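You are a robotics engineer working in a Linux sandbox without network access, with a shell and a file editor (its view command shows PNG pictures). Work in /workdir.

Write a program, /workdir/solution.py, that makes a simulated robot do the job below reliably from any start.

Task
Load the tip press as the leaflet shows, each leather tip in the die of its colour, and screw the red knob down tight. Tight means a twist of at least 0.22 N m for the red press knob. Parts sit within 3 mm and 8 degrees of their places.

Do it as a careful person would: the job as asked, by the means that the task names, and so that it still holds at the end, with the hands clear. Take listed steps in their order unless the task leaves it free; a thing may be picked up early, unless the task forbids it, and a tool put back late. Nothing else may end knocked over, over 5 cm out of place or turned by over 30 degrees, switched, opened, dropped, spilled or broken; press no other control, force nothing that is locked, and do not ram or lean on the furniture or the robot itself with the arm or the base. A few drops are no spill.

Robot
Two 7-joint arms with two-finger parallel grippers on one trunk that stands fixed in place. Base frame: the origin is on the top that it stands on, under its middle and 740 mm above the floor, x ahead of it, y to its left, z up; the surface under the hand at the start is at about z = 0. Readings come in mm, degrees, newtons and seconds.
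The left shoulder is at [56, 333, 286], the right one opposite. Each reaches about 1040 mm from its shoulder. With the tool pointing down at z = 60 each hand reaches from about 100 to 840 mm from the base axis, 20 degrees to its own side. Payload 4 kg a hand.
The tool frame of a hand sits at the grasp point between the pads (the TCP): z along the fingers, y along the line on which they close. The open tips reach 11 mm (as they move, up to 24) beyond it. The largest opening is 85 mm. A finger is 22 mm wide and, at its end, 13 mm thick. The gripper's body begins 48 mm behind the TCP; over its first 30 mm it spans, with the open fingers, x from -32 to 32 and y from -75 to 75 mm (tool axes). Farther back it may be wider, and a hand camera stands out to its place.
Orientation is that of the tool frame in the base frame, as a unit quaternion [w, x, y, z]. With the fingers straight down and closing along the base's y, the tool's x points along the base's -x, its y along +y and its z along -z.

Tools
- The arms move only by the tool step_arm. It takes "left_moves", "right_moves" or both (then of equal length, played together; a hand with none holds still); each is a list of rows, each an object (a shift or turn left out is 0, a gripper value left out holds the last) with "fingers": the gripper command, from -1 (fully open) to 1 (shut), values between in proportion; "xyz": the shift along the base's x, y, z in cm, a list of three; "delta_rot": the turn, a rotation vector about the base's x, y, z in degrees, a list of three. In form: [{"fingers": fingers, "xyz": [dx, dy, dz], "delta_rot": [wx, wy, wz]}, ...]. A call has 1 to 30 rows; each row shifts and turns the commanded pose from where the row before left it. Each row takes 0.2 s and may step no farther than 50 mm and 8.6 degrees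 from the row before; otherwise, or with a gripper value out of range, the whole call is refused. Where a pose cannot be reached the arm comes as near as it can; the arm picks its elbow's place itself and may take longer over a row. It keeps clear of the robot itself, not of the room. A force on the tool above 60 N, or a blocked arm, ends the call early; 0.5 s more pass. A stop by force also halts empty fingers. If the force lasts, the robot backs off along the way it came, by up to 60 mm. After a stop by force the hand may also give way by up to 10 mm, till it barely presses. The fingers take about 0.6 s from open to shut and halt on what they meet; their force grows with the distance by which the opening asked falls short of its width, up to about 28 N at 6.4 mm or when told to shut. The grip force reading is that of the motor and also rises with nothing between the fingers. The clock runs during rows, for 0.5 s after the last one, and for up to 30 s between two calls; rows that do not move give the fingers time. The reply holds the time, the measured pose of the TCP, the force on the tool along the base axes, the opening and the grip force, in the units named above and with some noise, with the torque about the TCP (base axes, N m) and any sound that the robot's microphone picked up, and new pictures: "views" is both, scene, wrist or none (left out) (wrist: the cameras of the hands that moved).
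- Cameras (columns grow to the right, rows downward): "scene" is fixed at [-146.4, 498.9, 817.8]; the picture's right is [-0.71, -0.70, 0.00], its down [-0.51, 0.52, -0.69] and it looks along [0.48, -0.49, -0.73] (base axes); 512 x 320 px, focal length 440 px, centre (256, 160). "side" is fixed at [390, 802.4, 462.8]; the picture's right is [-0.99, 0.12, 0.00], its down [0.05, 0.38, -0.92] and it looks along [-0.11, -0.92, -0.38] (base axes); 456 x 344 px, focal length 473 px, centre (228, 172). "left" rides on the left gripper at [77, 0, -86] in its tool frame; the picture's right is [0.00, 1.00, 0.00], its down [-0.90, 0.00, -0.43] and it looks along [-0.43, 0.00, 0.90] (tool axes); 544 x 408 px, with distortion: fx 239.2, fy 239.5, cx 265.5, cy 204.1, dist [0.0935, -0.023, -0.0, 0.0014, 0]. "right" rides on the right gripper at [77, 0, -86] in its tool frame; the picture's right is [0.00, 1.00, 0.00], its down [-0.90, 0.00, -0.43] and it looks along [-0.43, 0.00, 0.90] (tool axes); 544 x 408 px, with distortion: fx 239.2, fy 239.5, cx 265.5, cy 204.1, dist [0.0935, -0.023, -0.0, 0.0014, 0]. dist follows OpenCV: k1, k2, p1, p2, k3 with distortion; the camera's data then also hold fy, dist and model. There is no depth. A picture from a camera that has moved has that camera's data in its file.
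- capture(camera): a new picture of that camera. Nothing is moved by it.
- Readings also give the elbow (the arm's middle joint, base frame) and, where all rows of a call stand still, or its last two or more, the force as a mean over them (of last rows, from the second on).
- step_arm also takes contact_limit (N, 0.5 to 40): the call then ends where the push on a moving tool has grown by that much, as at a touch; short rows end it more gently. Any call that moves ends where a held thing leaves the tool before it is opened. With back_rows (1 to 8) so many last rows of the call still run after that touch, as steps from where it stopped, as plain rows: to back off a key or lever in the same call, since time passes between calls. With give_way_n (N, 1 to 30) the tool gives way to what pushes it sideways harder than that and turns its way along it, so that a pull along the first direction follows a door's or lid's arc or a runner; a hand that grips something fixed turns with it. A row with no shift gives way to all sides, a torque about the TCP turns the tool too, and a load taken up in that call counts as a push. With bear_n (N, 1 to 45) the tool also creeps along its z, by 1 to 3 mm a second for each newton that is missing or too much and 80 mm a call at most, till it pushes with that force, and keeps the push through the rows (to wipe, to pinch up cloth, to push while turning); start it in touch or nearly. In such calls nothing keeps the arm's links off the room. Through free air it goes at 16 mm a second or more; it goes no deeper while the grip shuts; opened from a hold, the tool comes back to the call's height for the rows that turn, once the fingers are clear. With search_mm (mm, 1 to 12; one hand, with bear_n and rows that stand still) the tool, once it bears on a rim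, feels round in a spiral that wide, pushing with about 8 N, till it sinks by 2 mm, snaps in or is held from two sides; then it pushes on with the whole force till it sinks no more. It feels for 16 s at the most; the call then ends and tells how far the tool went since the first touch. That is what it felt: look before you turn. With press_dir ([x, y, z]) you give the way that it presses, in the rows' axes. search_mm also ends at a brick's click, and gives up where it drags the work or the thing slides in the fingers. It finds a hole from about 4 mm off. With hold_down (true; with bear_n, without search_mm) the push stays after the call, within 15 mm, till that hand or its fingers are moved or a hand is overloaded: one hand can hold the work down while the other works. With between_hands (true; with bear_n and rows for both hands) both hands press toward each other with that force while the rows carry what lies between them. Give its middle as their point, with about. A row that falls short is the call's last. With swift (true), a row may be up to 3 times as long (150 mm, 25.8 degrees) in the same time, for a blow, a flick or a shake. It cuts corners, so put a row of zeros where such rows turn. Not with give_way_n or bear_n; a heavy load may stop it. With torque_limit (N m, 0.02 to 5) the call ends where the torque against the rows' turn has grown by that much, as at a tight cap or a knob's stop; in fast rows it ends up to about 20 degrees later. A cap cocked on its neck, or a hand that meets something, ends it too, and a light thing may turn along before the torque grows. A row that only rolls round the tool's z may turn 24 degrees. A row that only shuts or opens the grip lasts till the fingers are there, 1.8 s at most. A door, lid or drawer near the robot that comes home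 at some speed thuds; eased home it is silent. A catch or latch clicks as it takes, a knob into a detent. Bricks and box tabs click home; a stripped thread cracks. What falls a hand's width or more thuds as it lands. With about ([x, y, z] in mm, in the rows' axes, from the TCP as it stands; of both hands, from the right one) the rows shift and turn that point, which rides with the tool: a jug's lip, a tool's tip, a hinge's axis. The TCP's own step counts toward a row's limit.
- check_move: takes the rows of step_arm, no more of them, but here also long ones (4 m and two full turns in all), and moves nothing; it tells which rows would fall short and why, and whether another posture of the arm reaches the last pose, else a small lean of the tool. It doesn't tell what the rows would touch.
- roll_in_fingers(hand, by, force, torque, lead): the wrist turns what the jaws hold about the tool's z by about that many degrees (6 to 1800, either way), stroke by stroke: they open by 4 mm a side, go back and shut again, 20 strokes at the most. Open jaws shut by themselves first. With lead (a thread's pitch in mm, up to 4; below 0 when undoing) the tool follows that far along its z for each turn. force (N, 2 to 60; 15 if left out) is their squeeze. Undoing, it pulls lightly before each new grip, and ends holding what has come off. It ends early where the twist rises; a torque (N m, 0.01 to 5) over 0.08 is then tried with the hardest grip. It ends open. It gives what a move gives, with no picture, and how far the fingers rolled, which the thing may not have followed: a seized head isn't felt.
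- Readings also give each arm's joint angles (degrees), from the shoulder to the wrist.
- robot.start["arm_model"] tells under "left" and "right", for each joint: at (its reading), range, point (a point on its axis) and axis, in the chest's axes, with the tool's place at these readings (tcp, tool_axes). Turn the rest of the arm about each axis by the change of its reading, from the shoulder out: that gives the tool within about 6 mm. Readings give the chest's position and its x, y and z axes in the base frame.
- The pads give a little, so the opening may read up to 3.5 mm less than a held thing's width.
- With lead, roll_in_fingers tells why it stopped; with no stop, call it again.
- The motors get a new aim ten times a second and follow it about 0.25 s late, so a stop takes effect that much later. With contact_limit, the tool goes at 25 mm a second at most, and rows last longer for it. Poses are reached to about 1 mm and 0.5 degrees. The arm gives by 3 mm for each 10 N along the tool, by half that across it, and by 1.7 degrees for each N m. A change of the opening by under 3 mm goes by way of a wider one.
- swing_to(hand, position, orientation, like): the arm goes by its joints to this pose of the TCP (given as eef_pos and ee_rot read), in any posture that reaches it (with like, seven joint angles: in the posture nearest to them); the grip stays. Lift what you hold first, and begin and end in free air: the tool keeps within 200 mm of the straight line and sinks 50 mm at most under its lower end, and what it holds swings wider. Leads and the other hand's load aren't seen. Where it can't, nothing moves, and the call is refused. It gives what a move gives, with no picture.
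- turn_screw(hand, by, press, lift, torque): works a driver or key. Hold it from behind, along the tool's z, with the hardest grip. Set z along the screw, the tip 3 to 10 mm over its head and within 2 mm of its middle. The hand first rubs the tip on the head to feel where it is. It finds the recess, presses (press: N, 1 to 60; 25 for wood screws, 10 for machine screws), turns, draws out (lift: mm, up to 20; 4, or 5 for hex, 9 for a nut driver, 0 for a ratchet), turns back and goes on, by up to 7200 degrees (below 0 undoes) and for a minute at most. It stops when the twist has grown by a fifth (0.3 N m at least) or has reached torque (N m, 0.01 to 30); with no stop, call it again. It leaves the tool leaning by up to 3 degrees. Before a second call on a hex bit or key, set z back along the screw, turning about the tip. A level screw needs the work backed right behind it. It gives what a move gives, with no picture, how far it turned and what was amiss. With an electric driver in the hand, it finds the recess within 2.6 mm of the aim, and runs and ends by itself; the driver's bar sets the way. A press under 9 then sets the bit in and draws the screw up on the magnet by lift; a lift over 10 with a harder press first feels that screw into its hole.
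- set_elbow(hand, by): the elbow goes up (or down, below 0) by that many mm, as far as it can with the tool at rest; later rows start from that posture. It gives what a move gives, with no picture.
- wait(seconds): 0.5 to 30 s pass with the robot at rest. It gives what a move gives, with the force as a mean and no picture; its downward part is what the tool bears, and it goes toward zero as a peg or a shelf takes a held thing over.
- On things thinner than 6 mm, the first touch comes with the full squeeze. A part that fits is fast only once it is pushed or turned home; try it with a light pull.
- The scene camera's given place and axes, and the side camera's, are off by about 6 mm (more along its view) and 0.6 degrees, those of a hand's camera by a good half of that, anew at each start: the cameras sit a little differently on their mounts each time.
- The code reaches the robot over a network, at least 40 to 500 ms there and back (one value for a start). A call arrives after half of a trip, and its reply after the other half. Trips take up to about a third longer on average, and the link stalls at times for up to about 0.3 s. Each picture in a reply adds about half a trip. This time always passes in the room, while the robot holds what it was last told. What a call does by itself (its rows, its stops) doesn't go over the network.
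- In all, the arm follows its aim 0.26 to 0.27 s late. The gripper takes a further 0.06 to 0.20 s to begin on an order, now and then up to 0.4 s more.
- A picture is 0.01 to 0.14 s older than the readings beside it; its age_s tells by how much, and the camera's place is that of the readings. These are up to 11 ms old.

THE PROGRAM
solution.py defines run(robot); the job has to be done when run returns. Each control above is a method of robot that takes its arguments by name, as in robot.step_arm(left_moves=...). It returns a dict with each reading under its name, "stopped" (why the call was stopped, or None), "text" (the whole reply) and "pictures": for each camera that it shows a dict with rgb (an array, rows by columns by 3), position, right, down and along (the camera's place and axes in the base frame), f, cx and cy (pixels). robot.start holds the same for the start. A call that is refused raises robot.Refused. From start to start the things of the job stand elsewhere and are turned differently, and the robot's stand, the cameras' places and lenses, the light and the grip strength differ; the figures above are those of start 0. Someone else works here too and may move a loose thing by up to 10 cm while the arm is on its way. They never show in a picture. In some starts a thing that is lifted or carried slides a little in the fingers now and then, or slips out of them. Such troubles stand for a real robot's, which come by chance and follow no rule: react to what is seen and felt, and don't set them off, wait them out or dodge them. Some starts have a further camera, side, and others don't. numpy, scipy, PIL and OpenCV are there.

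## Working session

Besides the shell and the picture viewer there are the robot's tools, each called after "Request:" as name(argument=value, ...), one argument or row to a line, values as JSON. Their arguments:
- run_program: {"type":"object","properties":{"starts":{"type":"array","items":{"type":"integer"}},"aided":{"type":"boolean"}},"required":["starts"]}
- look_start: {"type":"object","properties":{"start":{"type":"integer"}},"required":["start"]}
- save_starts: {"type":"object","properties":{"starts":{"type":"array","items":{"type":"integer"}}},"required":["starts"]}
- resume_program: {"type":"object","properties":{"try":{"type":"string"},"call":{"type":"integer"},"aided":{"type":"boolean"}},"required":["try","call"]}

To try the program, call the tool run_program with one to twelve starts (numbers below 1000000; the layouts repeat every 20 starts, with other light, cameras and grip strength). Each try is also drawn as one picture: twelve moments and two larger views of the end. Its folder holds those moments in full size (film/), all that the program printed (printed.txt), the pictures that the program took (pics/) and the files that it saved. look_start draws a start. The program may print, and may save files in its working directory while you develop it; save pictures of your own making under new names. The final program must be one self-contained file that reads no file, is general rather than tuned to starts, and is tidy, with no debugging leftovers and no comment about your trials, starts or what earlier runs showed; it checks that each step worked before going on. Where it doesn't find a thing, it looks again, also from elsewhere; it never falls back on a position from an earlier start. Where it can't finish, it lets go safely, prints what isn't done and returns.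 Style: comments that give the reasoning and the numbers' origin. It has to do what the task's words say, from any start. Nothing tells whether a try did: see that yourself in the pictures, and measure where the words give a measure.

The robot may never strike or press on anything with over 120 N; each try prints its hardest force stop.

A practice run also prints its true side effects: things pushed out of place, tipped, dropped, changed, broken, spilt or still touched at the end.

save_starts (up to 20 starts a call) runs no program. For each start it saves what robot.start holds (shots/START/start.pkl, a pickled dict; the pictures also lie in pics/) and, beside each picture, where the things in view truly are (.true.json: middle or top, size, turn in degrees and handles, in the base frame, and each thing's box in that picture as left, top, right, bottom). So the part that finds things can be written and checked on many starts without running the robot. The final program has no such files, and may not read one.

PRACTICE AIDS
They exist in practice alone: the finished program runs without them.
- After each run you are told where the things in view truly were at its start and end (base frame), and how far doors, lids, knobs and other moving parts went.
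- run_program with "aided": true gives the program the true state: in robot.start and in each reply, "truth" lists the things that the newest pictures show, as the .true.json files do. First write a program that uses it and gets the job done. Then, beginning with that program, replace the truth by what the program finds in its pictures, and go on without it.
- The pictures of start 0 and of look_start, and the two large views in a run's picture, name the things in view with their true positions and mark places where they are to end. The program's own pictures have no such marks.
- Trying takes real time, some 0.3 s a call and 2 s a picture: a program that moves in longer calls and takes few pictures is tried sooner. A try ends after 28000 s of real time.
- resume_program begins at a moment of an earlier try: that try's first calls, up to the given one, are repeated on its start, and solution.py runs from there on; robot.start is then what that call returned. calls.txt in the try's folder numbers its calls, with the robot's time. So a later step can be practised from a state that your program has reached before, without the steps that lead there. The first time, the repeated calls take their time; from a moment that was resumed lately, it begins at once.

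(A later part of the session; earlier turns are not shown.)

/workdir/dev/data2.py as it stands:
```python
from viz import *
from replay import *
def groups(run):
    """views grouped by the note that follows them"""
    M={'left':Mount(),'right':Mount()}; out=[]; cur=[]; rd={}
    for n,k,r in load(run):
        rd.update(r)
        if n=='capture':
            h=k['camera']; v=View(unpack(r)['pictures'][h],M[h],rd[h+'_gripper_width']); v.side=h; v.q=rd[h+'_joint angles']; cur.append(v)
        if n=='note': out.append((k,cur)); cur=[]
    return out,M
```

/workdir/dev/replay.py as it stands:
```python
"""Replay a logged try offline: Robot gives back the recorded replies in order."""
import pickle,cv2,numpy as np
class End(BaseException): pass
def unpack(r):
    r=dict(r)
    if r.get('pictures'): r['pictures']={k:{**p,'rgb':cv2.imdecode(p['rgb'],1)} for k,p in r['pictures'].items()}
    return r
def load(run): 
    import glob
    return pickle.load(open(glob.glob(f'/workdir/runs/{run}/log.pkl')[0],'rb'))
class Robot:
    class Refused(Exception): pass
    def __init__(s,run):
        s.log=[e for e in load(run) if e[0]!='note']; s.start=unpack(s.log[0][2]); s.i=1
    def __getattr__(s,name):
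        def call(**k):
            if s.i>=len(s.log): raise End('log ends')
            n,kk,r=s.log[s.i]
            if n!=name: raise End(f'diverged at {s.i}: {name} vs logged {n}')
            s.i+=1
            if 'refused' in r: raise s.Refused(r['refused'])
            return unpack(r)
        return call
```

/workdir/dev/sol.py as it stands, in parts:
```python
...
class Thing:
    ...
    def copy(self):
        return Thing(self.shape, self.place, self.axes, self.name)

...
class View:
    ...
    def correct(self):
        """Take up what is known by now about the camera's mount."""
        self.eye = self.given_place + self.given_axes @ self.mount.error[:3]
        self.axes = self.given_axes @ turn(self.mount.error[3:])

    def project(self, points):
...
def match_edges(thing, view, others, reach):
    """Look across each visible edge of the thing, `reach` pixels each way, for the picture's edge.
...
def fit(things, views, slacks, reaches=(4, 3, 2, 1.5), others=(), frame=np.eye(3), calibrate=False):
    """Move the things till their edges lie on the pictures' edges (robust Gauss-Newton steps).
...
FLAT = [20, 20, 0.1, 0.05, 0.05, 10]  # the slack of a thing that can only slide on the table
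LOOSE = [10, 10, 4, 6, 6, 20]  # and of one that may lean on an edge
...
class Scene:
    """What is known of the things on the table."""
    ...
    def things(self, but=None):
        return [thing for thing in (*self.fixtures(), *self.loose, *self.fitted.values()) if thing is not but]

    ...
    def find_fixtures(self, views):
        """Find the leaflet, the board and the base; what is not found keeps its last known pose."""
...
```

```bash
cd /workdir/dev; cat > t8.py <<'E'
from data2 import *
from scipy.optimize import least_squares
import sys
np.set_printoptions(precision=2,suppress=True,linewidth=200)
for run in ('013_start42','013_start46','013_start59'):
  G,M=groups(run); S=Scene(); S.find_fixtures(G[0][1]); cal=G[1][1]
  fit([S.base],cal,[LOOSE],(10,8,6,4,3,2,1.5,1.5),S.things(S.base),calibrate=True)
  ALL=G[0][1]+cal+[v for k,V in G[2:] for v in V]
  for v in ALL: v.correct()
  fit([S.board],ALL,[FLAT],(5,4,3,2,1.5),S.things(S.board))
  for mode in('mount','+off','+f','+all'):
   out=[]
   for h in M:
    V=[v for v in ALL if v.side==h]; p0=dict(V[0].picture); e0=M[h].error.copy(); x=np.zeros(13); gp=[v.given_place.copy() for v in V]
    act={'mount':range(6),'+off':[0,1,2,3,4,5,10,11,12],'+f':range(7),'+all':range(13)}[mode]; act=list(act)
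    def setx(x):
        M[h].error=e0+x[:6]
        for v,g in zip(V,gp):
            v.given_place=g+x[10:13]; v.correct(); v.focal=np.array([p0['f'],p0['fy']])*(1+x[6]/100); v.picture['dist']=p0['dist']+[x[7]/100,0,0,0,0]; v.picture['cx']=p0['cx']+x[8]; v.picture['cy']=p0['cy']+x[9]
    for reach in(4,3,2,1.5):
        D=[]
        for v in V:
            for t in(S.base,S.board):
                P,n,o,c,sp=match_edges(t,v,S.things(t),reach); D.append((v,P,n,v.project(P)+n*o[:,None],np.sqrt(c*np.minimum(sp/2,1))))
        def res(y):
            z=x.copy(); z[act]=y; setx(z); return np.concatenate([((v.project(P)-q)*n).sum(1)*w for v,P,n,q,w in D])
        so=least_squares(res,x[act],loss='cauchy',f_scale=reach/4,max_nfev=6); x[act]=so.x; setx(x)
    out.append(f'{h} med {np.median(abs(so.fun)):.3f} m{M[h].error} f%,k1%,c {x[6:10]} off {x[10:]}'); setx(0*x)
   print(run,mode,*out,sep='\n   ')
E
python3 t8.py
```

```text
013_start42
   mount
   left med 0.433 m[ 1.4  -1.87 -6.12 -0.52  0.   -0.02] f%,k1%,c [0. 0. 0. 0.] off [0. 0. 0.]
   right med 0.511 m[-0.46  0.61 -7.77  0.28 -0.07  0.16] f%,k1%,c [0. 0. 0. 0.] off [0. 0. 0.]
013_start42
   +off
   left med 0.422 m[ 1.25 -1.49 -6.35 -0.44  0.05  0.03] f%,k1%,c [0. 0. 0. 0.] off [ 0.31 -0.08 -0.05]
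   right med 0.454 m[-0.72 -0.59 -6.66  0.03 -0.01  0.19] f%,k1%,c [0. 0. 0. 0.] off [-0.63  0.27  0.81]
013_start42
   +f
   left med 0.429 m[ 1.82 -1.75 -9.   -0.52 -0.09  0.  ] f%,k1%,c [1.25 0.   0.   0.  ] off [0. 0. 0.]
   right med 0.503 m[-1.08  0.66 -2.71  0.31  0.05  0.12] f%,k1%,c [-2.12  0.    0.    0.  ] off [0. 0. 0.]
013_start42
   +all
   left med 0.392 m[ 1.61 -0.89 -9.73 -0.28 -0.24  0.03] f%,k1%,c [ 0.82  1.71 -0.91 -0.11] off [ 0.36 -0.1  -0.12]
   right med 0.421 m[-1.66 -0.25 -3.2   0.17  0.04  0.22] f%,k1%,c [-1.75  0.21 -0.73 -0.21] off [-0.49  0.19  0.57]
013_start46
   mount
   left med 0.594 m[-2.01 -5.98 -3.    0.01  0.65 -0.14] f%,k1%,c [0. 0. 0. 0.] off [0. 0. 0.]
   right med 0.554 m[ 3.62 -0.09 -6.83 -0.19 -0.47  0.5 ] f%,k1%,c [0. 0. 0. 0.] off [0. 0. 0.]
013_start46
   +off
   left med 0.485 m[-1.28 -6.78 -2.54 -0.08  0.45 -0.14] f%,k1%,c [0. 0. 0. 0.] off [0.22 0.99 0.65]
   right med 0.374 m[ 3.04 -1.37 -4.51 -0.24 -0.34  0.71] f%,k1%,c [0. 0. 0. 0.] off [-0.35 -0.71  2.3 ]
013_start46
   +f
   left med 0.594 m[-2.17 -6.06 -1.12  0.01  0.69 -0.15] f%,k1%,c [-0.87  0.    0.    0.  ] off [0. 0. 0.]
   right med 0.547 m[ 3.68 -0.03 -5.04 -0.17 -0.5   0.49] f%,k1%,c [-0.73  0.    0.    0.  ] off [0. 0. 0.]
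013_start46
   +all
   left med 0.466 m[-1.04 -6.37 -1.9   0.04  0.46 -0.14] f%,k1%,c [-0.8   0.6   0.26 -0.14] off [0.24 0.91 0.28]
   right med 0.354 m[ 3.63 -0.08 -7.97 -0.47 -0.27  0.71] f%,k1%,c [0.95 0.49 0.92 2.15] off [-0.36 -0.72  2.2 ]
013_start59
   mount
   left med 0.428 m[-1.45  1.78  0.73 -0.17  0.28  0.37] f%,k1%,c [0. 0. 0. 0.] off [0. 0. 0.]
   right med 0.545 m[-7.09  2.99 -0.23 -0.12  0.33  0.31] f%,k1%,c [0. 0. 0. 0.] off [0. 0. 0.]
013_start59
   +off
   left med 0.386 m[-1.62  0.62  1.24 -0.34  0.35  0.32] f%,k1%,c [0. 0. 0. 0.] off [-0.17 -0.5   0.74]
   right med 0.436 m[-6.3   1.65 -0.08 -0.34  0.16  0.3 ] f%,k1%,c [0. 0. 0. 0.] off [-0.08  0.69  0.73]
013_start59
   +f
   left med 0.408 m[-1.71  1.97  3.79 -0.1   0.35  0.35] f%,k1%,c [-1.34  0.    0.    0.  ] off [0. 0. 0.]
   right med 0.495 m[-6.38  1.99  1.89 -0.3   0.2   0.29] f%,k1%,c [-1.12  0.    0.    0.  ] off [0. 0. 0.]
013_start59
   +all
   left med 0.358 m[-1.36  1.38  2.7  -0.15  0.26  0.31] f%,k1%,c [-1.14  0.95 -0.19 -0.13] off [-0.11 -0.54  0.53]
   right med 0.418 m[-7.09  1.94  0.53 -0.36  0.11  0.31] f%,k1%,c [-0.75  0.64 -1.03  0.34] off [-0.12  0.56  0.43]
```

```bash
cd /workdir && cat build.sh && wc -l src/*.py && cat src/00_head.py src/10_shapes.py
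```

```text
#!/bin/bash
# dev: concatenate src into solution.py (+ optional dev tail)
cd /workdir; cat src/*.py "$@" > solution.py; cat src/*.py > dev/sol.py
   53 src/00_head.py
  201 src/10_shapes.py
  165 src/20_view.py
  227 src/30_find.py
  152 src/40_arm.py
  113 src/50_plan.py
   71 src/60_job.py
  982 total
"""Load the tip press and screw its knob down.

The leaflet's order is: each tip into the die of its colour, a plunger shank down on each tip, the
plate hub up over the stud, the knob on top. Everything is found with the two hand cameras, by
fitting the edges of known shapes to their pictures. Each part is looked at closely before it is
taken, measured again in the fingers, and looked at once more where it was put.

Lengths are in mm, angles in degrees, in the robot's base frame unless said otherwise.
"""
import itertools

import cv2
import numpy as np
from scipy.spatial.transform import Rotation

X, Y, UP = np.eye(3)


class Setback(Exception):
    """A step did not go as planned; it may work after a fresh look."""


def turn(vector):
    """The rotation matrix of a rotation vector (or of many) in degrees."""
    return Rotation.from_rotvec(np.radians(vector)).as_matrix()


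def turn_vector(matrix):
    return np.degrees(Rotation.from_matrix(matrix).as_rotvec())


def length(vectors):
    return np.linalg.norm(vectors, axis=-1)


def unit(vectors):
    return vectors / (length(vectors)[..., None] + 1e-12)


def angle_between(a, b):
    return np.degrees(np.arctan2(length(np.cross(a, b)), np.sum(a * b, axis=-1)))


def align(a, b):
    """The smallest rotation that takes direction a to direction b."""
    return turn(unit(np.cross(a, b)) * angle_between(a, b))


def heading(degrees):
    a = np.radians(degrees)
    return np.stack([np.cos(a), np.sin(a), np.zeros_like(a)], axis=-1)


# ---------------------------------------------------------------------------------------------
# Shapes. The sizes were measured from close pictures; z is up from a thing's underside.
# ---------------------------------------------------------------------------------------------

class Tube:
    """A round piece along z, with a bore if inner > 0 and with eight lobes if dent > 0."""

    def __init__(self, outer, low, high, inner=0.0, at=(0.0, 0.0), dent=0.0):
        self.outer, self.inner, self.low, self.high, self.dent = outer, inner, low, high, dent
        self.at = np.array([at[0], at[1], 0.0])

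    def ring(self, radius, dent, spacing):
        a = np.linspace(0, 360, max(12, int(2 * np.pi * radius / spacing)), endpoint=False)
        return self.at + heading(a) * (radius - dent * np.sin(np.radians(4 * a)) ** 2)[:, None]

    def edges(self, spacing):
        """Points on the rims and the steps from each point to the next."""
        found = []
        for radius, dent in [(self.outer, self.dent)] + [(self.inner, 0)] * (self.inner > 0):
            ring = self.ring(radius, dent, spacing)
            steps = (np.roll(ring, -1, 0) - np.roll(ring, 1, 0)) / 2
            found += [(ring + z * UP, steps) for z in (self.low, self.high)]
        return found

    def outline(self, eye, spacing):
        """The two straight lines along which the wall turns out of sight."""
        if self.dent:
            return []
        to = (eye - self.at)[:2]
        facing = np.degrees(np.arctan2(to[1], to[0]))
        half = np.degrees(np.arccos(min(1.0, self.outer / (length(to) + 1e-9))))
        feet = self.at + self.outer * heading(np.array([facing - half, facing + half]))
        return [line(foot + self.low * UP, foot + self.high * UP, spacing) for foot in feet]

    def hides(self, points, rays, margin):
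        rise = np.where(np.abs(rays[:, 2]) < 1e-9, 1e-9, rays[:, 2])
        a, b = (self.low - margin - points[:, 2]) / rise, (self.high + margin - points[:, 2]) / rise
        enter, leave = np.maximum(np.minimum(a, b), 0), np.minimum(np.maximum(a, b), 1)
        start, way = (points - self.at)[:, :2], rays[:, :2]
        nearest = np.clip(-np.sum(start * way, 1) / (np.sum(way * way, 1) + 1e-9), enter, leave)
        closest, first, last = (length(start + way * t[:, None]) for t in (nearest, enter, leave))
        return ((leave > enter) & (closest < self.outer - self.dent + margin)
                & (np.maximum(first, last) > self.inner - margin - 9 * (self.inner == 0)))

    def distance(self, points):
        out = np.hypot(points[..., 0] - self.at[0], points[..., 1] - self.at[1]) - self.outer
        over = np.maximum(self.low - points[..., 2], points[..., 2] - self.high)
        return np.hypot(np.maximum(out, 0), np.maximum(over, 0)) + np.minimum(np.maximum(out, over), 0)


class Block:
    """A box between two corners."""

    def __init__(self, low, high):
        self.low, self.high = np.array(low, float), np.array(high, float)
        self.corners = np.array(list(itertools.product(*zip(self.low, self.high))))

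    def edges(self, spacing):
        return [line(a, b, spacing) for a, b in itertools.combinations(self.corners, 2)
                if np.count_nonzero(a != b) == 1]

    def outline(self, eye, spacing):
        return []

    def hides(self, points, rays, margin):
        rays = np.where(np.abs(rays) < 1e-9, 1e-9, rays)
        a, b = (self.low - margin - points) / rays, (self.high + margin - points) / rays
        return np.maximum(np.minimum(a, b).max(1), 0) < np.minimum(np.maximum(a, b).min(1), 1)

    def distance(self, points):
        out = np.maximum(self.low - points, points - self.high)
        return length(np.maximum(out, 0)) + np.minimum(out.max(-1), 0)


def line(a, b, spacing):
    n = max(2, int(length(b - a) / spacing))
    return a + np.outer((np.arange(n) + 0.5) / n, b - a), np.tile((b - a) / n, (n, 1))


class Shape:
    """Pieces that move as one, with their edges sampled about every `spacing` mm.

    The bulk takes up room as well, but its edges are not looked for."""

    def __init__(self, spacing, *pieces, bulk=()):
        self.spacing, self.pieces, self.solids = spacing, pieces, (*pieces, *bulk)
        self.edges = [edge for piece in pieces for edge in piece.edges(spacing)]
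        self.points = np.vstack([points for points, _ in self.edges])
        self.middle = (self.points.min(0) + self.points.max(0)) / 2
        self.height = self.points[:, 2].max()
        self.radius = length(self.points[:, :2]).max()
        self.size = length(self.points - self.middle).max()
        extent = np.vstack([self.points, *(block.corners for block in bulk)])
        self.bounds = Block(extent.min(0), extent.max(0)).corners


BOARD_TOP = 9.0
BASE_TOP, DIE_TOP, STUD_TOP = 16.0, 29.0, 85.0
DIES = 28.5 * heading(np.array([90.0, 210.0, 330.0]))

TIP = Shape(1.2, Tube(7.0, 0, 8))
PLUNGER = Shape(1.5, Tube(7.0, 0, 17.5), Tube(9.5, 17.5, 28))
PLATE = Shape(2.5, Tube(39.0, 0, 6.7, inner=4.6), Tube(12.8, 6.7, 20, inner=4.6))
KNOB = Shape(1.5, Tube(11.0, 0, 10, inner=4.3), Tube(19.6, 10, 21, inner=4.3, dent=1.8))
BASE = Shape(2.5, Block((-70, -52, 0), (70, 52, BASE_TOP)), Tube(4.0, BASE_TOP, STUD_TOP),
             *(Tube(12.5, BASE_TOP, DIE_TOP, inner=7.5, at=die) for die in DIES))
BOARD = Shape(6.0, Block((-200, -95, 0), (200, 95, BOARD_TOP)))
# The leaflet is an A3 sheet that leans back on a prop; its lower edge is just off the table.
LEAFLET = Shape(6.0, Block((0, -210, 0), (0.5, 210, 297)), bulk=[Block((0, -210, -5), (170, 210, 297))])
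LEAFLET_LEAN, LEAFLET_FOOT = 30.0, 4.0
# What the robot itself has standing on the table: the trunk's foot, bracket and pole, and the
# columns of the two arms.
STAND = Shape(20.0, Tube(51, 0, 52), Tube(44, 52, 84), Block((-118, -32, 84), (68, 32, 106)),
              Block((-130, -18, 106), (17, 18, 900)),
              Tube(50, 0, 340, at=(60, 330)), Tube(50, 0, 340, at=(60, -330)))


class Thing:
    """A shape at a place (of its origin) with its axes as the columns of a matrix."""

    def __init__(self, shape, place, axes=np.eye(3), name=""):
        self.shape, self.name = shape, name
        self.place, self.axes = np.array(place, float), np.array(axes, float)
        self.support = self.evidence = self.seen = 0.0

    @classmethod
    def around(cls, shape, middle, axes, name=""):
        return cls(shape, middle - axes @ shape.middle, axes, name)

    def copy(self):
        return Thing(self.shape, self.place, self.axes, self.name)

    @property
    def axis(self):
        return self.axes[:, 2]

    @property
    def middle(self):
        return self.world(self.shape.middle)

    def world(self, points):
        return points @ self.axes.T + self.place

    def local(self, points):
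        return (points - self.place) @ self.axes

    def edges(self, eye):
        """Edge points as seen from the eye, hidden ones too, and the steps along the edges."""
        shape = self.shape
        edges = shape.edges + [edge for piece in shape.pieces
                               for edge in piece.outline(self.local(eye), shape.spacing)]
        return self.world(np.vstack([e[0] for e in edges])), np.vstack([e[1] for e in edges]) @ self.axes.T

    def hides(self, points, eye, margin=-0.25):
        """Which points it covers; the default margin lets its own surface show."""
        hidden = np.zeros(len(points), bool)
        rays = eye - points
        near = length(np.cross(unit(rays), self.middle - eye)) < self.shape.size + 2 * abs(margin)
        if near.any():
            points, rays = self.local(points[near]), rays[near] @ self.axes
            hidden[near] = np.any([piece.hides(points, rays, margin) for piece in self.shape.pieces], 0)
        return hidden

    def distance(self, points):
        points = self.local(points)
        return np.min([piece.distance(points) for piece in self.shape.solids], 0)


def finger_reach(opening):
    """How far the finger tips reach beyond the TCP: they swing on an arc, from 11 mm when open
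    to 24.4 mm when nearly shut."""
    return np.interp(opening, [0, 14, 25, 40, 55, 70, 85], [24.4, 24.3, 23.8, 22.3, 19.8, 16.2, 11.0])


def loft(spacing, front, back):
    """Points on the skin between two rectangles, each given as (x0, x1, y0, y1, z)."""
    ends = [np.array([[x0, y0, z], [x1, y1, z]], float) for x0, x1, y0, y1, z in (front, back)]
    sizes = [max(abs(end[1, i] - end[0, i]) for end in ends) for i in (0, 1)] + [length(ends[0] - ends[1]).max()]
    steps = [np.linspace(0, 1, int(size / spacing) + 2) for size in sizes]
    grid = np.stack(np.meshgrid(*steps), -1).reshape(-1, 3)
    grid = grid[np.any((grid == 0) | (grid == 1), 1)]
    a, b = (end[0] + grid * (end[1] - end[0]) for end in ends)
    return a + grid[:, 2:] * (b - a)


def gripper_pieces(opening):
    """Pads, inner links, outer links and palm as convex clouds of points in the tool frame."""
    reach, half = finger_reach(opening), opening / 2
    finger = [loft(4.5, (-11, 11, half, half + 13, reach), (-11, 11, half, half + 13, reach - 40)),
              loft(8, (-16, 16, half, half + 26, reach - 40), (-19.5, 19.5, 4, 45, -72)),
              loft(12, (-14, 14, 58, 75, -28), (-14, 14, 40, 75, -75))]
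    return finger + [piece * [1, -1, 1] for piece in finger] + [loft(12, (-33, 33, -42, 42, -54), (-38, 38, -45, 45, -80))]


# The rest of the hand: its body, the camera on its stalk, a box opposite, the wrist and its sensor.
HAND_BACK = np.vstack([loft(18, (-40, 40, -42, 42, -80), (-44, 44, -44, 44, -300)),
                       loft(12, (68, 100, -15, 15, -80), (68, 100, -15, 15, -115)),
                       loft(15, (-58, -40, -25, 25, -66), (-58, -40, -25, 25, -108)),
                       loft(18, (44, 92, -46, 46, -136), (44, 92, -46, 46, -168))])
```

```bash
cd /workdir && cat src/20_view.py src/30_find.py
```

```text
# ---------------------------------------------------------------------------------------------
# Pictures, and fitting shapes to them
# ---------------------------------------------------------------------------------------------

CAMERA_PLACE = np.array([77.0, 0.0, -86.0])  # in the tool frame, as the robot's description gives it
CAMERA_AXES = turn([0, -25.38, 0]) @ turn([0, 0, 90])


class Mount:
    """By how much a hand camera sits off its given place: shift and turn in its own axes."""

    def __init__(self):
        self.error = np.zeros(6)


def sample(image, pixels):
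    """The image's values at pixel positions (an array of any shape, with u and v last)."""
    flat = pixels.reshape(-1, 2).astype(np.float32)
    padded = np.resize(flat, (len(flat) // 1024 + 1, 1024, 2))
    values = cv2.remap(image, padded, None, cv2.INTER_LINEAR, borderMode=cv2.BORDER_REPLICATE)
    return values.reshape((-1,) + image.shape[2:])[:len(flat)].reshape(pixels.shape[:-1] + image.shape[2:])


class View:
    """One picture of a hand camera."""

    def __init__(self, picture, mount, opening):
        self.picture, self.mount = picture, mount
        self.given_place = np.array(picture["position"], float)
        self.given_axes = Rotation.from_matrix(np.c_[picture["right"], picture["down"], picture["along"]]).as_matrix()
        self.tool_axes = self.given_axes @ CAMERA_AXES.T
        self.tool_place = self.given_place - self.tool_axes @ CAMERA_PLACE
        self.focal = np.array([picture["f"], picture.get("fy", picture["f"])])
        self.correct()
        rgb = picture["rgb"].astype(np.float32)
        # For edges: brightness and two colour differences, as shares of the typical brightness.
        # Colour counts more, because shadows and wood grain show mostly in brightness.
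        mix = np.float32([[1 / 3, 1 / 3, 1 / 3], [1.2, -1.2, 0], [0.5, 0.5, -1]])
        self.tones = rgb @ mix.T / max(40.0, float(np.median(rgb[:len(rgb) // 2])))
        # For colours: ln G, ln R/G and ln G/B; the last two hardly depend on the light's strength.
        self.colours = np.log(rgb + 8) @ np.float32([[0, 1, 0], [1, -1, 0], [0, 1, -1]]).T
        self.free = self.gripper_mask(opening)

    def correct(self):
        """Take up what is known by now about the camera's mount."""
        self.eye = self.given_place + self.given_axes @ self.mount.error[:3]
        self.axes = self.given_axes @ turn(self.mount.error[3:])

    def project(self, points):
        local = (points - self.eye) @ self.axes
        depth = np.maximum(local[..., 2], 1.0)
        # The lens formula holds only a little beyond the picture's corners (radius 1.35).
        radius = np.hypot(local[..., 0], local[..., 1]) / depth
        x, y = (local[..., i] / depth / np.maximum(1, radius / 1.7) for i in (0, 1))
        k1, k2, p1, p2, k3 = self.picture.get("dist", np.zeros(5))
        r2 = x * x + y * y
        gain = 1 + r2 * (k1 + r2 * (k2 + r2 * k3))
        bent = np.stack([x * gain + 2 * p1 * x * y + p2 * (r2 + 2 * x * x),
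                         y * gain + p1 * (r2 + 2 * y * y) + 2 * p2 * x * y], -1)
        return bent * self.focal + [self.picture["cx"], self.picture["cy"]]

    def gripper_mask(self, opening):
        """1 where the picture shows the room, 0 on its border and on the camera's own gripper."""
        free = np.zeros(self.tones.shape[:2], np.uint8)
        free[3:-3, 3:-3] = 1
        for piece in gripper_pieces(opening):
            pixels = self.project(piece @ self.tool_axes.T + self.tool_place)
            cv2.fillConvexPoly(free, cv2.convexHull(np.round(pixels).astype(np.int32)), 0)
        return cv2.erode(free, np.ones((5, 5), np.uint8)).astype(np.float32)

    def shows(self, points, things=(), margin=-0.25):
        shown = sample(self.free, self.project(points)) > 0.99
        for thing in things:
            shown[shown] = ~thing.hides(points[shown], self.eye, margin)
        return shown

    def colours_at(self, points):
        return sample(self.colours, self.project(points))


CLEAR_EDGE = 0.10  # a step in tone across 1.5 px; wood grain stays under about 0.04


def match_edges(thing, view, others, reach):
    """Look across each visible edge of the thing, `reach` pixels each way, for the picture's edge.

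    Gives the edge points, their normals in the picture, how far along these the picture's edge
    lies, how clear it is (0 to 1) and how many pixels of edge each point stands for."""
    points, steps = thing.edges(view.eye)
    shown = view.shows(points, [thing, *others])
    points, steps = points[shown], steps[shown]
    pixels = view.project(points)
    along = view.project(points + steps / 2) - view.project(points - steps / 2)
    tangents = unit(along)
    normals = tangents[:, ::-1] * [-1, 1]
    shifts = np.arange(-reach - 1.5, reach + 1.51, 0.25)
    across = pixels[:, None] + normals[:, None] * shifts[:, None]
    profile = sum(sample(view.tones, across + k * tangents[:, None]) for k in (-1, 0, 1)) / 3
    step, shifts = length(profile[:, 6:] - profile[:, :-6]), shifts[3:-3]
    # Beyond a clear step, more contrast counts little: a faint edge close by should win over a
    # strong one farther off.
    best = np.argmax(np.sqrt(step) * np.exp(-0.5 * (shifts / reach) ** 2), 1)
    nearby = np.abs(shifts - shifts[best][:, None]) <= 1.25
    peak = np.max(step * nearby, 1, initial=0)
    weights = np.maximum(step - 0.7 * peak[:, None], 0) * nearby + 1e-9
    offsets = weights @ shifts / weights.sum(1)
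    clear = np.clip((peak / CLEAR_EDGE - 0.3) / 0.7, 0, 1)
    return points, normals, offsets, clear, length(along)


def fit(things, views, slacks, reaches=(4, 3, 2, 1.5), others=(), frame=np.eye(3), calibrate=False):
    """Move the things till their edges lie on the pictures' edges (robust Gauss-Newton steps).

    A slack says how far a thing may plausibly shift and turn along the frame's axes. With
    calibrate, the cameras' mounts are fitted too. Each thing is then rated, see rate()."""
    mounts = list(dict.fromkeys(view.mount for view in views)) if calibrate else []
    # The mounts are said to be off by about 3 mm and 0.35 degrees.
    stiffness = 1 / np.concatenate([*slacks, *[[4, 4, 4, 0.5, 0.5, 0.5]] * len(mounts)]) ** 2
    moved = np.concatenate([np.zeros(6 * len(things)), *(mount.error for mount in mounts)])
    for reach in reaches:
        rows, offsets, weights = [], [], []
        for (i, thing), view in itertools.product(enumerate(things), views):
            rest = [other for other in (*things, *others) if other is not thing]
            points, normals, offset, clear, span = match_edges(thing, view, rest, reach)
            local = (points - view.eye) @ view.axes
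            # Pixels along the normal for each mm that a point moves, in the camera's axes.
            slope = np.c_[normals, -np.sum(normals * local[:, :2], 1) / local[:, 2]] * view.focal[0] / local[:, 2:]
            pull = slope @ view.axes.T
            row = np.zeros((len(points), len(moved)))
            row[:, 6 * i:6 * i + 6] = np.c_[pull @ frame, np.radians(np.cross(points - thing.middle, pull)) @ frame]
            if calibrate:
                j = 6 * (len(things) + mounts.index(view.mount))
                row[:, j:j + 6] = -np.c_[slope, np.radians(np.cross(local, slope))]
            rows.append(row)
            offsets.append(offset)
            weights.append(clear * np.minimum(span / 2, 1))
        rows, offsets, weights = np.vstack(rows), np.concatenate(offsets), np.concatenate(weights)
        step = np.zeros(len(moved))
        for _ in range(4):
            weighted = rows.T * weights / (1 + ((offsets - rows @ step) / (reach / 3)) ** 2)
            step = np.linalg.solve(weighted @ rows + np.diag(stiffness), weighted @ offsets - stiffness * moved)
        moved += step
        for thing, change in zip(things, step.reshape(-1, 6)):
            middle = thing.middle + frame @ change[:3]
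            thing.axes = turn(frame @ change[3:]) @ thing.axes
            thing.place = middle - thing.axes @ thing.shape.middle
        for mount, change in zip(mounts, step.reshape(-1, 6)[len(things):]):
            mount.error += change
        for view in views if calibrate else ():
            view.correct()
    for thing in things:
        rate(thing, views, [other for other in (*things, *others) if other is not thing], reaches[-1])


def rate(thing, views, others, reach=1.5):
    """Set seen (pixels of the thing's edges in view), support (the share of them that the pictures
    bear out) and evidence (pixels borne out, less the third that clutter would give as well)."""
    hits = seen = 0.0
    for view in views:
        _, _, offsets, clear, span = match_edges(thing, view, others, reach)
        hits += np.sum(span * clear * np.exp(-2 * (offsets / reach) ** 2))
        seen += np.sum(span)
    thing.seen, thing.support, thing.evidence = seen, hits / max(seen, 20), hits - seen / 3


# ---------------------------------------------------------------------------------------------
# Finding things: colour in a top-down map proposes places, the edge fit decides
# ---------------------------------------------------------------------------------------------

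def table_grid(step, around=(290, 0), half=(390, 560)):
    """Points of the table top; by default all that the arms can reach."""
    xs, ys = (np.arange(mid - span, mid + span, step, dtype=float) for mid, span in zip(around, half))
    return np.stack([*np.meshgrid(xs, ys, indexing="ij"), np.zeros((len(xs), len(ys)))], -1)


def shown_on(grid, view, things, margin):
    return view.shows(grid.reshape(-1, 3), things, margin).reshape(grid.shape[:2])


def wood_map(grid, views, things):
    """Redness and yellowness on the grid, and where any view shows it.

    Each camera is scaled so that paper and steel read 0 and the table's wood about 0.9; the pale
    board then reads about 0.4 in redness and 0.6 in yellowness, whatever the colour cast."""
    total, count = np.zeros(grid.shape[:2] + (2,)), np.zeros(grid.shape[:2])
    for mount in dict.fromkeys(view.mount for view in views):
        own = [view for view in views if view.mount is mount]
        colours = np.concatenate([view.colours[view.free > 0][::7, 1:] for view in own])
        warmth = colours.sum(1)
        grey, wood = np.median(colours[warmth <= np.percentile(warmth, 5)], 0), np.median(colours[warmth >= np.percentile(warmth, 65)], 0)
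        for view in own:
            shown = shown_on(grid, view, things, 4)
            total[shown] += (view.colours_at(grid[shown])[:, 1:] - grey) / np.maximum(wood - grey, 0.1)
            count += shown
    mean = total / np.maximum(count, 1)[..., None]
    return mean[..., 0], mean[..., 1], count > 0


def stencil_matches(feature, grid, inside, around, yaws, count):
    """The best places and turns for a patch that is low in the feature, with a high rim around."""
    step = grid[1, 0, 0] - grid[0, 0, 0]
    found = []
    for yaw in yaws:
        n = int(length(around.corners[:, :2]).max() / step) + 1
        points = table_grid(step, (step / 2, step / 2), [(n + 0.5) * step] * 2) @ turn(yaw * UP)
        patch = inside.distance(points) < 0
        rim = (around.distance(points) < 0) & ~patch
        score = cv2.filter2D(feature.astype(np.float32), -1, np.float32(rim / rim.sum() - patch / patch.sum()),
                             borderType=cv2.BORDER_CONSTANT)
        found += [(score[cell], grid[cell], yaw) for cell in peaks(score, int(30 / step), count)]
    best = []
    for _, place, yaw in sorted(found, key=lambda match: -match[0]):
        if len(best) < count and all(length(place - other) > 30 for other, _ in best):
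            best.append((place * [1, 1, 0], yaw))
    return best


def peaks(score, radius, count, least=-np.inf):
    tops = (score >= cv2.dilate(score, np.ones((2 * radius + 1,) * 2, np.uint8))) & (score > least)
    cells = np.argwhere(tops)
    return [tuple(cell) for cell in cells[np.argsort(-score[tops])[:count]]]


def rectangle(x, y, x_from=None):
    return Block((-x if x_from is None else x_from, -y, -1), (x, y, 1))


def best_views(point, views, things, count):
    """The nearest views that show a point."""
    showing = [view for view in views if view.shows(point[None], things)[0]]
    return sorted(showing, key=lambda view: length(view.eye - point))[:count]


def best_fit(guesses, views, slack, others, reaches=(5, 3.5, 2.5, 1.5)):
    for guess in guesses:
        fit([guess], views, [slack], reaches, others)
    return max(guesses, key=lambda guess: guess.evidence)


def colour_name(points, views, things):
    """Red, blue, black or brown, whichever the points look like; brass counts as brown."""
    colours = np.vstack([view.colours_at(points[view.shows(points, things)]) for view in views])
    if not len(colours):
        return None
    _, red, yellow = np.median(colours, 0)
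    # Black reads about (0, 0.05), blue (-0.33, -0.23), brown (0.32, 0.42), brass (0.1, 0.3) and
    # red (0.7, 0.05); the borders lie between these, clear of casts of up to 0.1.
    if red - yellow > 0.2 and red > 0.25:
        return "red"
    if red + yellow < -0.25:
        return "blue"
    return "black" if red + yellow < 0.3 else "brown"


FLAT = [20, 20, 0.1, 0.05, 0.05, 10]  # the slack of a thing that can only slide on the table
LOOSE = [10, 10, 4, 6, 6, 20]  # and of one that may lean on an edge
WIDE = (10, 8, 6, 5, 4, 4)  # pixels to search while the cameras' mounts may still be unknown
SUPPORTED = 0.45  # true fits have 0.6 to 0.9 of their edges borne out, false ones under 0.35
TIP_COLOURS = ("blue", "brown", "black")


class Scene:
    """What is known of the things on the table."""

    def __init__(self):
        self.stand = Thing(STAND, [0, 0, 0])
        self.leaflet = self.board = self.base = None
        self.loose = []  # parts that lie about
        self.fitted = {}  # parts that sit on the press, by the name of their seat

    def fixtures(self):
        return [thing for thing in (self.stand, self.leaflet, self.board, self.base) if thing]

    def things(self, but=None):
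        return [thing for thing in (*self.fixtures(), *self.loose, *self.fitted.values()) if thing is not but]

    def ground(self, points, with_base=True):
        """The height of what a part would rest on at these places, and which thing that is."""
        height, kind = np.zeros(points.shape[:-1]), np.zeros(points.shape[:-1], int)
        for i, thing in enumerate([self.board, self.base][:1 + with_base], 1):
            if thing:
                block = thing.shape.pieces[0]
                top = (thing.world(block.high * UP) - points * [1, 1, 0]) @ thing.axis / thing.axis[2]
                over = np.all(np.abs(thing.local(points * [1, 1, 0] + top[..., None] * UP)[..., :2]) < block.high[:2], -1)
                height, kind = np.where(over, top, height), np.where(over, i, kind)
        return height, kind

    def resting(self, shape, place, tilt, yaw):
        """The shape with its middle over the place, tilted toward the yaw, let down on the ground."""
        thing = Thing.around(shape, place * [1, 1, 0], turn(yaw * UP) @ turn(tilt * Y))
        thing.place[2] += self.ground(place, shape is not BASE)[0] - thing.world(shape.points)[:, 2].min()
        return thing

    def find_fixtures(self, views):
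        """Find the leaflet, the board and the base; what is not found keeps its last known pose."""
        grid = table_grid(3.0) + 8 * UP
        _, yellow, shown = wood_map(grid, views, [self.stand])
        matches = stencil_matches(np.clip((yellow - 0.35) / 0.2, -1, 1) * shown, grid, rectangle(24, 210, 0),
                                  rectangle(24, 240, -21), range(-60, 61, 3), 2)
        guesses = [Thing(LEAFLET, place + LEAFLET_FOOT * UP, turn(yaw * UP) @ turn(LEAFLET_LEAN * Y)) for place, yaw in matches]
        self.leaflet = self.trusted(best_fit(guesses, views, FLAT, [self.stand], WIDE), "leaflet") or self.leaflet

        others = [thing for thing in (self.stand, self.leaflet) if thing]
        red, yellow, shown = wood_map(grid, views, others)
        wood = np.clip((yellow - 0.35) / 0.2, -1, 1) * shown
        matches = stencil_matches(np.clip((red - 0.6) / 0.2, -1, 1) * (wood > 0), grid, rectangle(200, 95),
                                  rectangle(221, 116), range(0, 180, 3), 2)
        guesses = [Thing(BOARD, place, turn(yaw * UP)) for place, yaw in matches]
        self.board = self.trusted(best_fit(guesses, views, FLAT, others, WIDE), "board") or self.board

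        # Only the dies tell the base from itself turned by half a turn, so both are tried.
        matches = stencil_matches(wood, grid, rectangle(70, 52), rectangle(85, 67), range(0, 180, 5), 2)
        guesses = [self.resting(BASE, place, 0, yaw + flip) for place, yaw in matches for flip in (0, 180)]
        self.base = self.trusted(best_fit(guesses, views, LOOSE, others, WIDE), "base") or self.base

    @staticmethod
    def trusted(thing, name):
        thing.name = name
        return thing if thing.support > SUPPORTED else None

    def oddness(self, grid, views, things):
        """How far the colour 4 mm over the ground stands out from the ground's own, nearby.

        A point inside a part looks odd from every side; glare, shadows' edges and things at other
        heights do not, so the lower quartile over the views is taken."""
        height, kind = self.ground(grid)
        grid = grid + (height[..., None] + 4) * UP
        step = grid[1, 0, 0] - grid[0, 0, 0]
        maps = []
        for view in views:
            shown = shown_on(grid, view, [thing for thing in things if thing is not self.board], 1.5)
            colours = np.zeros(grid.shape, np.float32)
            colours[shown] = view.colours_at(grid[shown]) * [0.3, 1, 1]
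            odd = np.full(shown.shape, np.inf, np.float32)
            for ground in np.unique(kind[shown]):
                weight = np.float32(shown & (kind == ground))
                for _ in range(2):
                    share = cv2.blur(weight, (int(50 / step),) * 2)
                    apart = length(colours - cv2.blur(colours * weight[..., None], (int(50 / step),) * 2) / (share[..., None] + 1e-6))
                    weight = np.float32(shown & (kind == ground)) / (1 + (apart / 0.06) ** 2)
                near = cv2.dilate(np.uint8(kind == ground), np.ones((int(10 / step) | 1,) * 2, np.uint8)) > 0
                odd = np.where(near, np.minimum(odd, apart), odd)
            maps.append(np.where(shown, np.minimum(odd, 0.3), np.inf))
        maps = np.sort(maps, 0)
        count = np.isfinite(maps).sum(0)
        odd = np.take_along_axis(maps, (count // 4)[None], 0)[0]
        return cv2.GaussianBlur(np.float32(np.where(count > 0, odd, 0)), (0, 0), 3.5 / step), grid

    def guesses(self, shape, place):
        """The ways that a part can rest: upright, overturned and on its side."""
        # A plunger's head lifts that end by 8 degrees; a knob's lobes repeat every 45 degrees.
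        tilts = {TIP: [(0, [0]), (90, range(0, 180, 30))],
                 PLUNGER: [(0, [0]), (180, [0]), (82, range(0, 360, 30))],
                 KNOB: [(0, [0, 15, 30]), (180, [0, 22]), (25, range(0, 360, 60)), (90, range(0, 360, 45))],
                 PLATE: [(0, [0]), (180, [0])]}[shape]
        return [self.resting(shape, place, tilt, yaw) for tilt, yaws in tilts for yaw in yaws]

    def identify(self, shapes, place, views, others):
        """The part of these shapes that best explains the pictures at a place, named by its colour."""
        others = [thing for thing in others if thing.distance(place) < 120 and thing is not self.board]
        part = best_fit([guess for shape in shapes for guess in self.guesses(shape, place)], views, LOOSE, others)
        colour = colour_name(part.middle + 0.6 * (part.world(part.shape.points) - part.middle), views, others)
        part.name = {PLATE: "plate", PLUNGER: "plunger", KNOB: "knob", TIP: f"{colour} tip"}[part.shape]
        right = {PLATE: ("black",), PLUNGER: ("brown", "black"), KNOB: ("red",), TIP: TIP_COLOURS}[part.shape]
        rests = abs((part.world(part.shape.points)[:, 2] - self.ground(part.world(part.shape.points))[0]).min()) < 5
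        return part if part.support > SUPPORTED and colour in right and rests else None

    def find_plate(self, views):
        others = [*self.fixtures(), *self.fitted.values()]
        grid = table_grid(3.0) + 10 * UP
        _, yellow, shown = wood_map(grid, views, others)
        matches = stencil_matches(np.clip((yellow - 0.35) / 0.2, -1, 1) * shown, grid, Tube(39, -1, 1),
                                  rectangle(48, 48), [0], 3)
        found = [self.identify([PLATE], place, best_views(place + 40 * UP, views, others, 4), others) for place, _ in matches
                 if best_views(place + 40 * UP, views, others, 4)]
        return max(filter(None, found), key=lambda part: part.evidence, default=None)

    def find_small_parts(self, views, grid, known):
        """Tips, plungers and the knob on the grid, other than the known things."""
        odd, grid = self.oddness(grid, views, known)
        found = []
        for cell in peaks(odd, 4, 30, least=0.055):
            place, others = grid[cell], known + found
            close = best_views(place, views, others, 4)
            if close and all(part.distance(place) > 3 for part in found):
                red = colour_name(place[None], close, others) == "red"
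                part = self.identify([KNOB] if red else [TIP, PLUNGER], place, close, others)
                if part and all(other.distance(part.middle) > 3 for other in others):
                    found.append(part)
        return found
```

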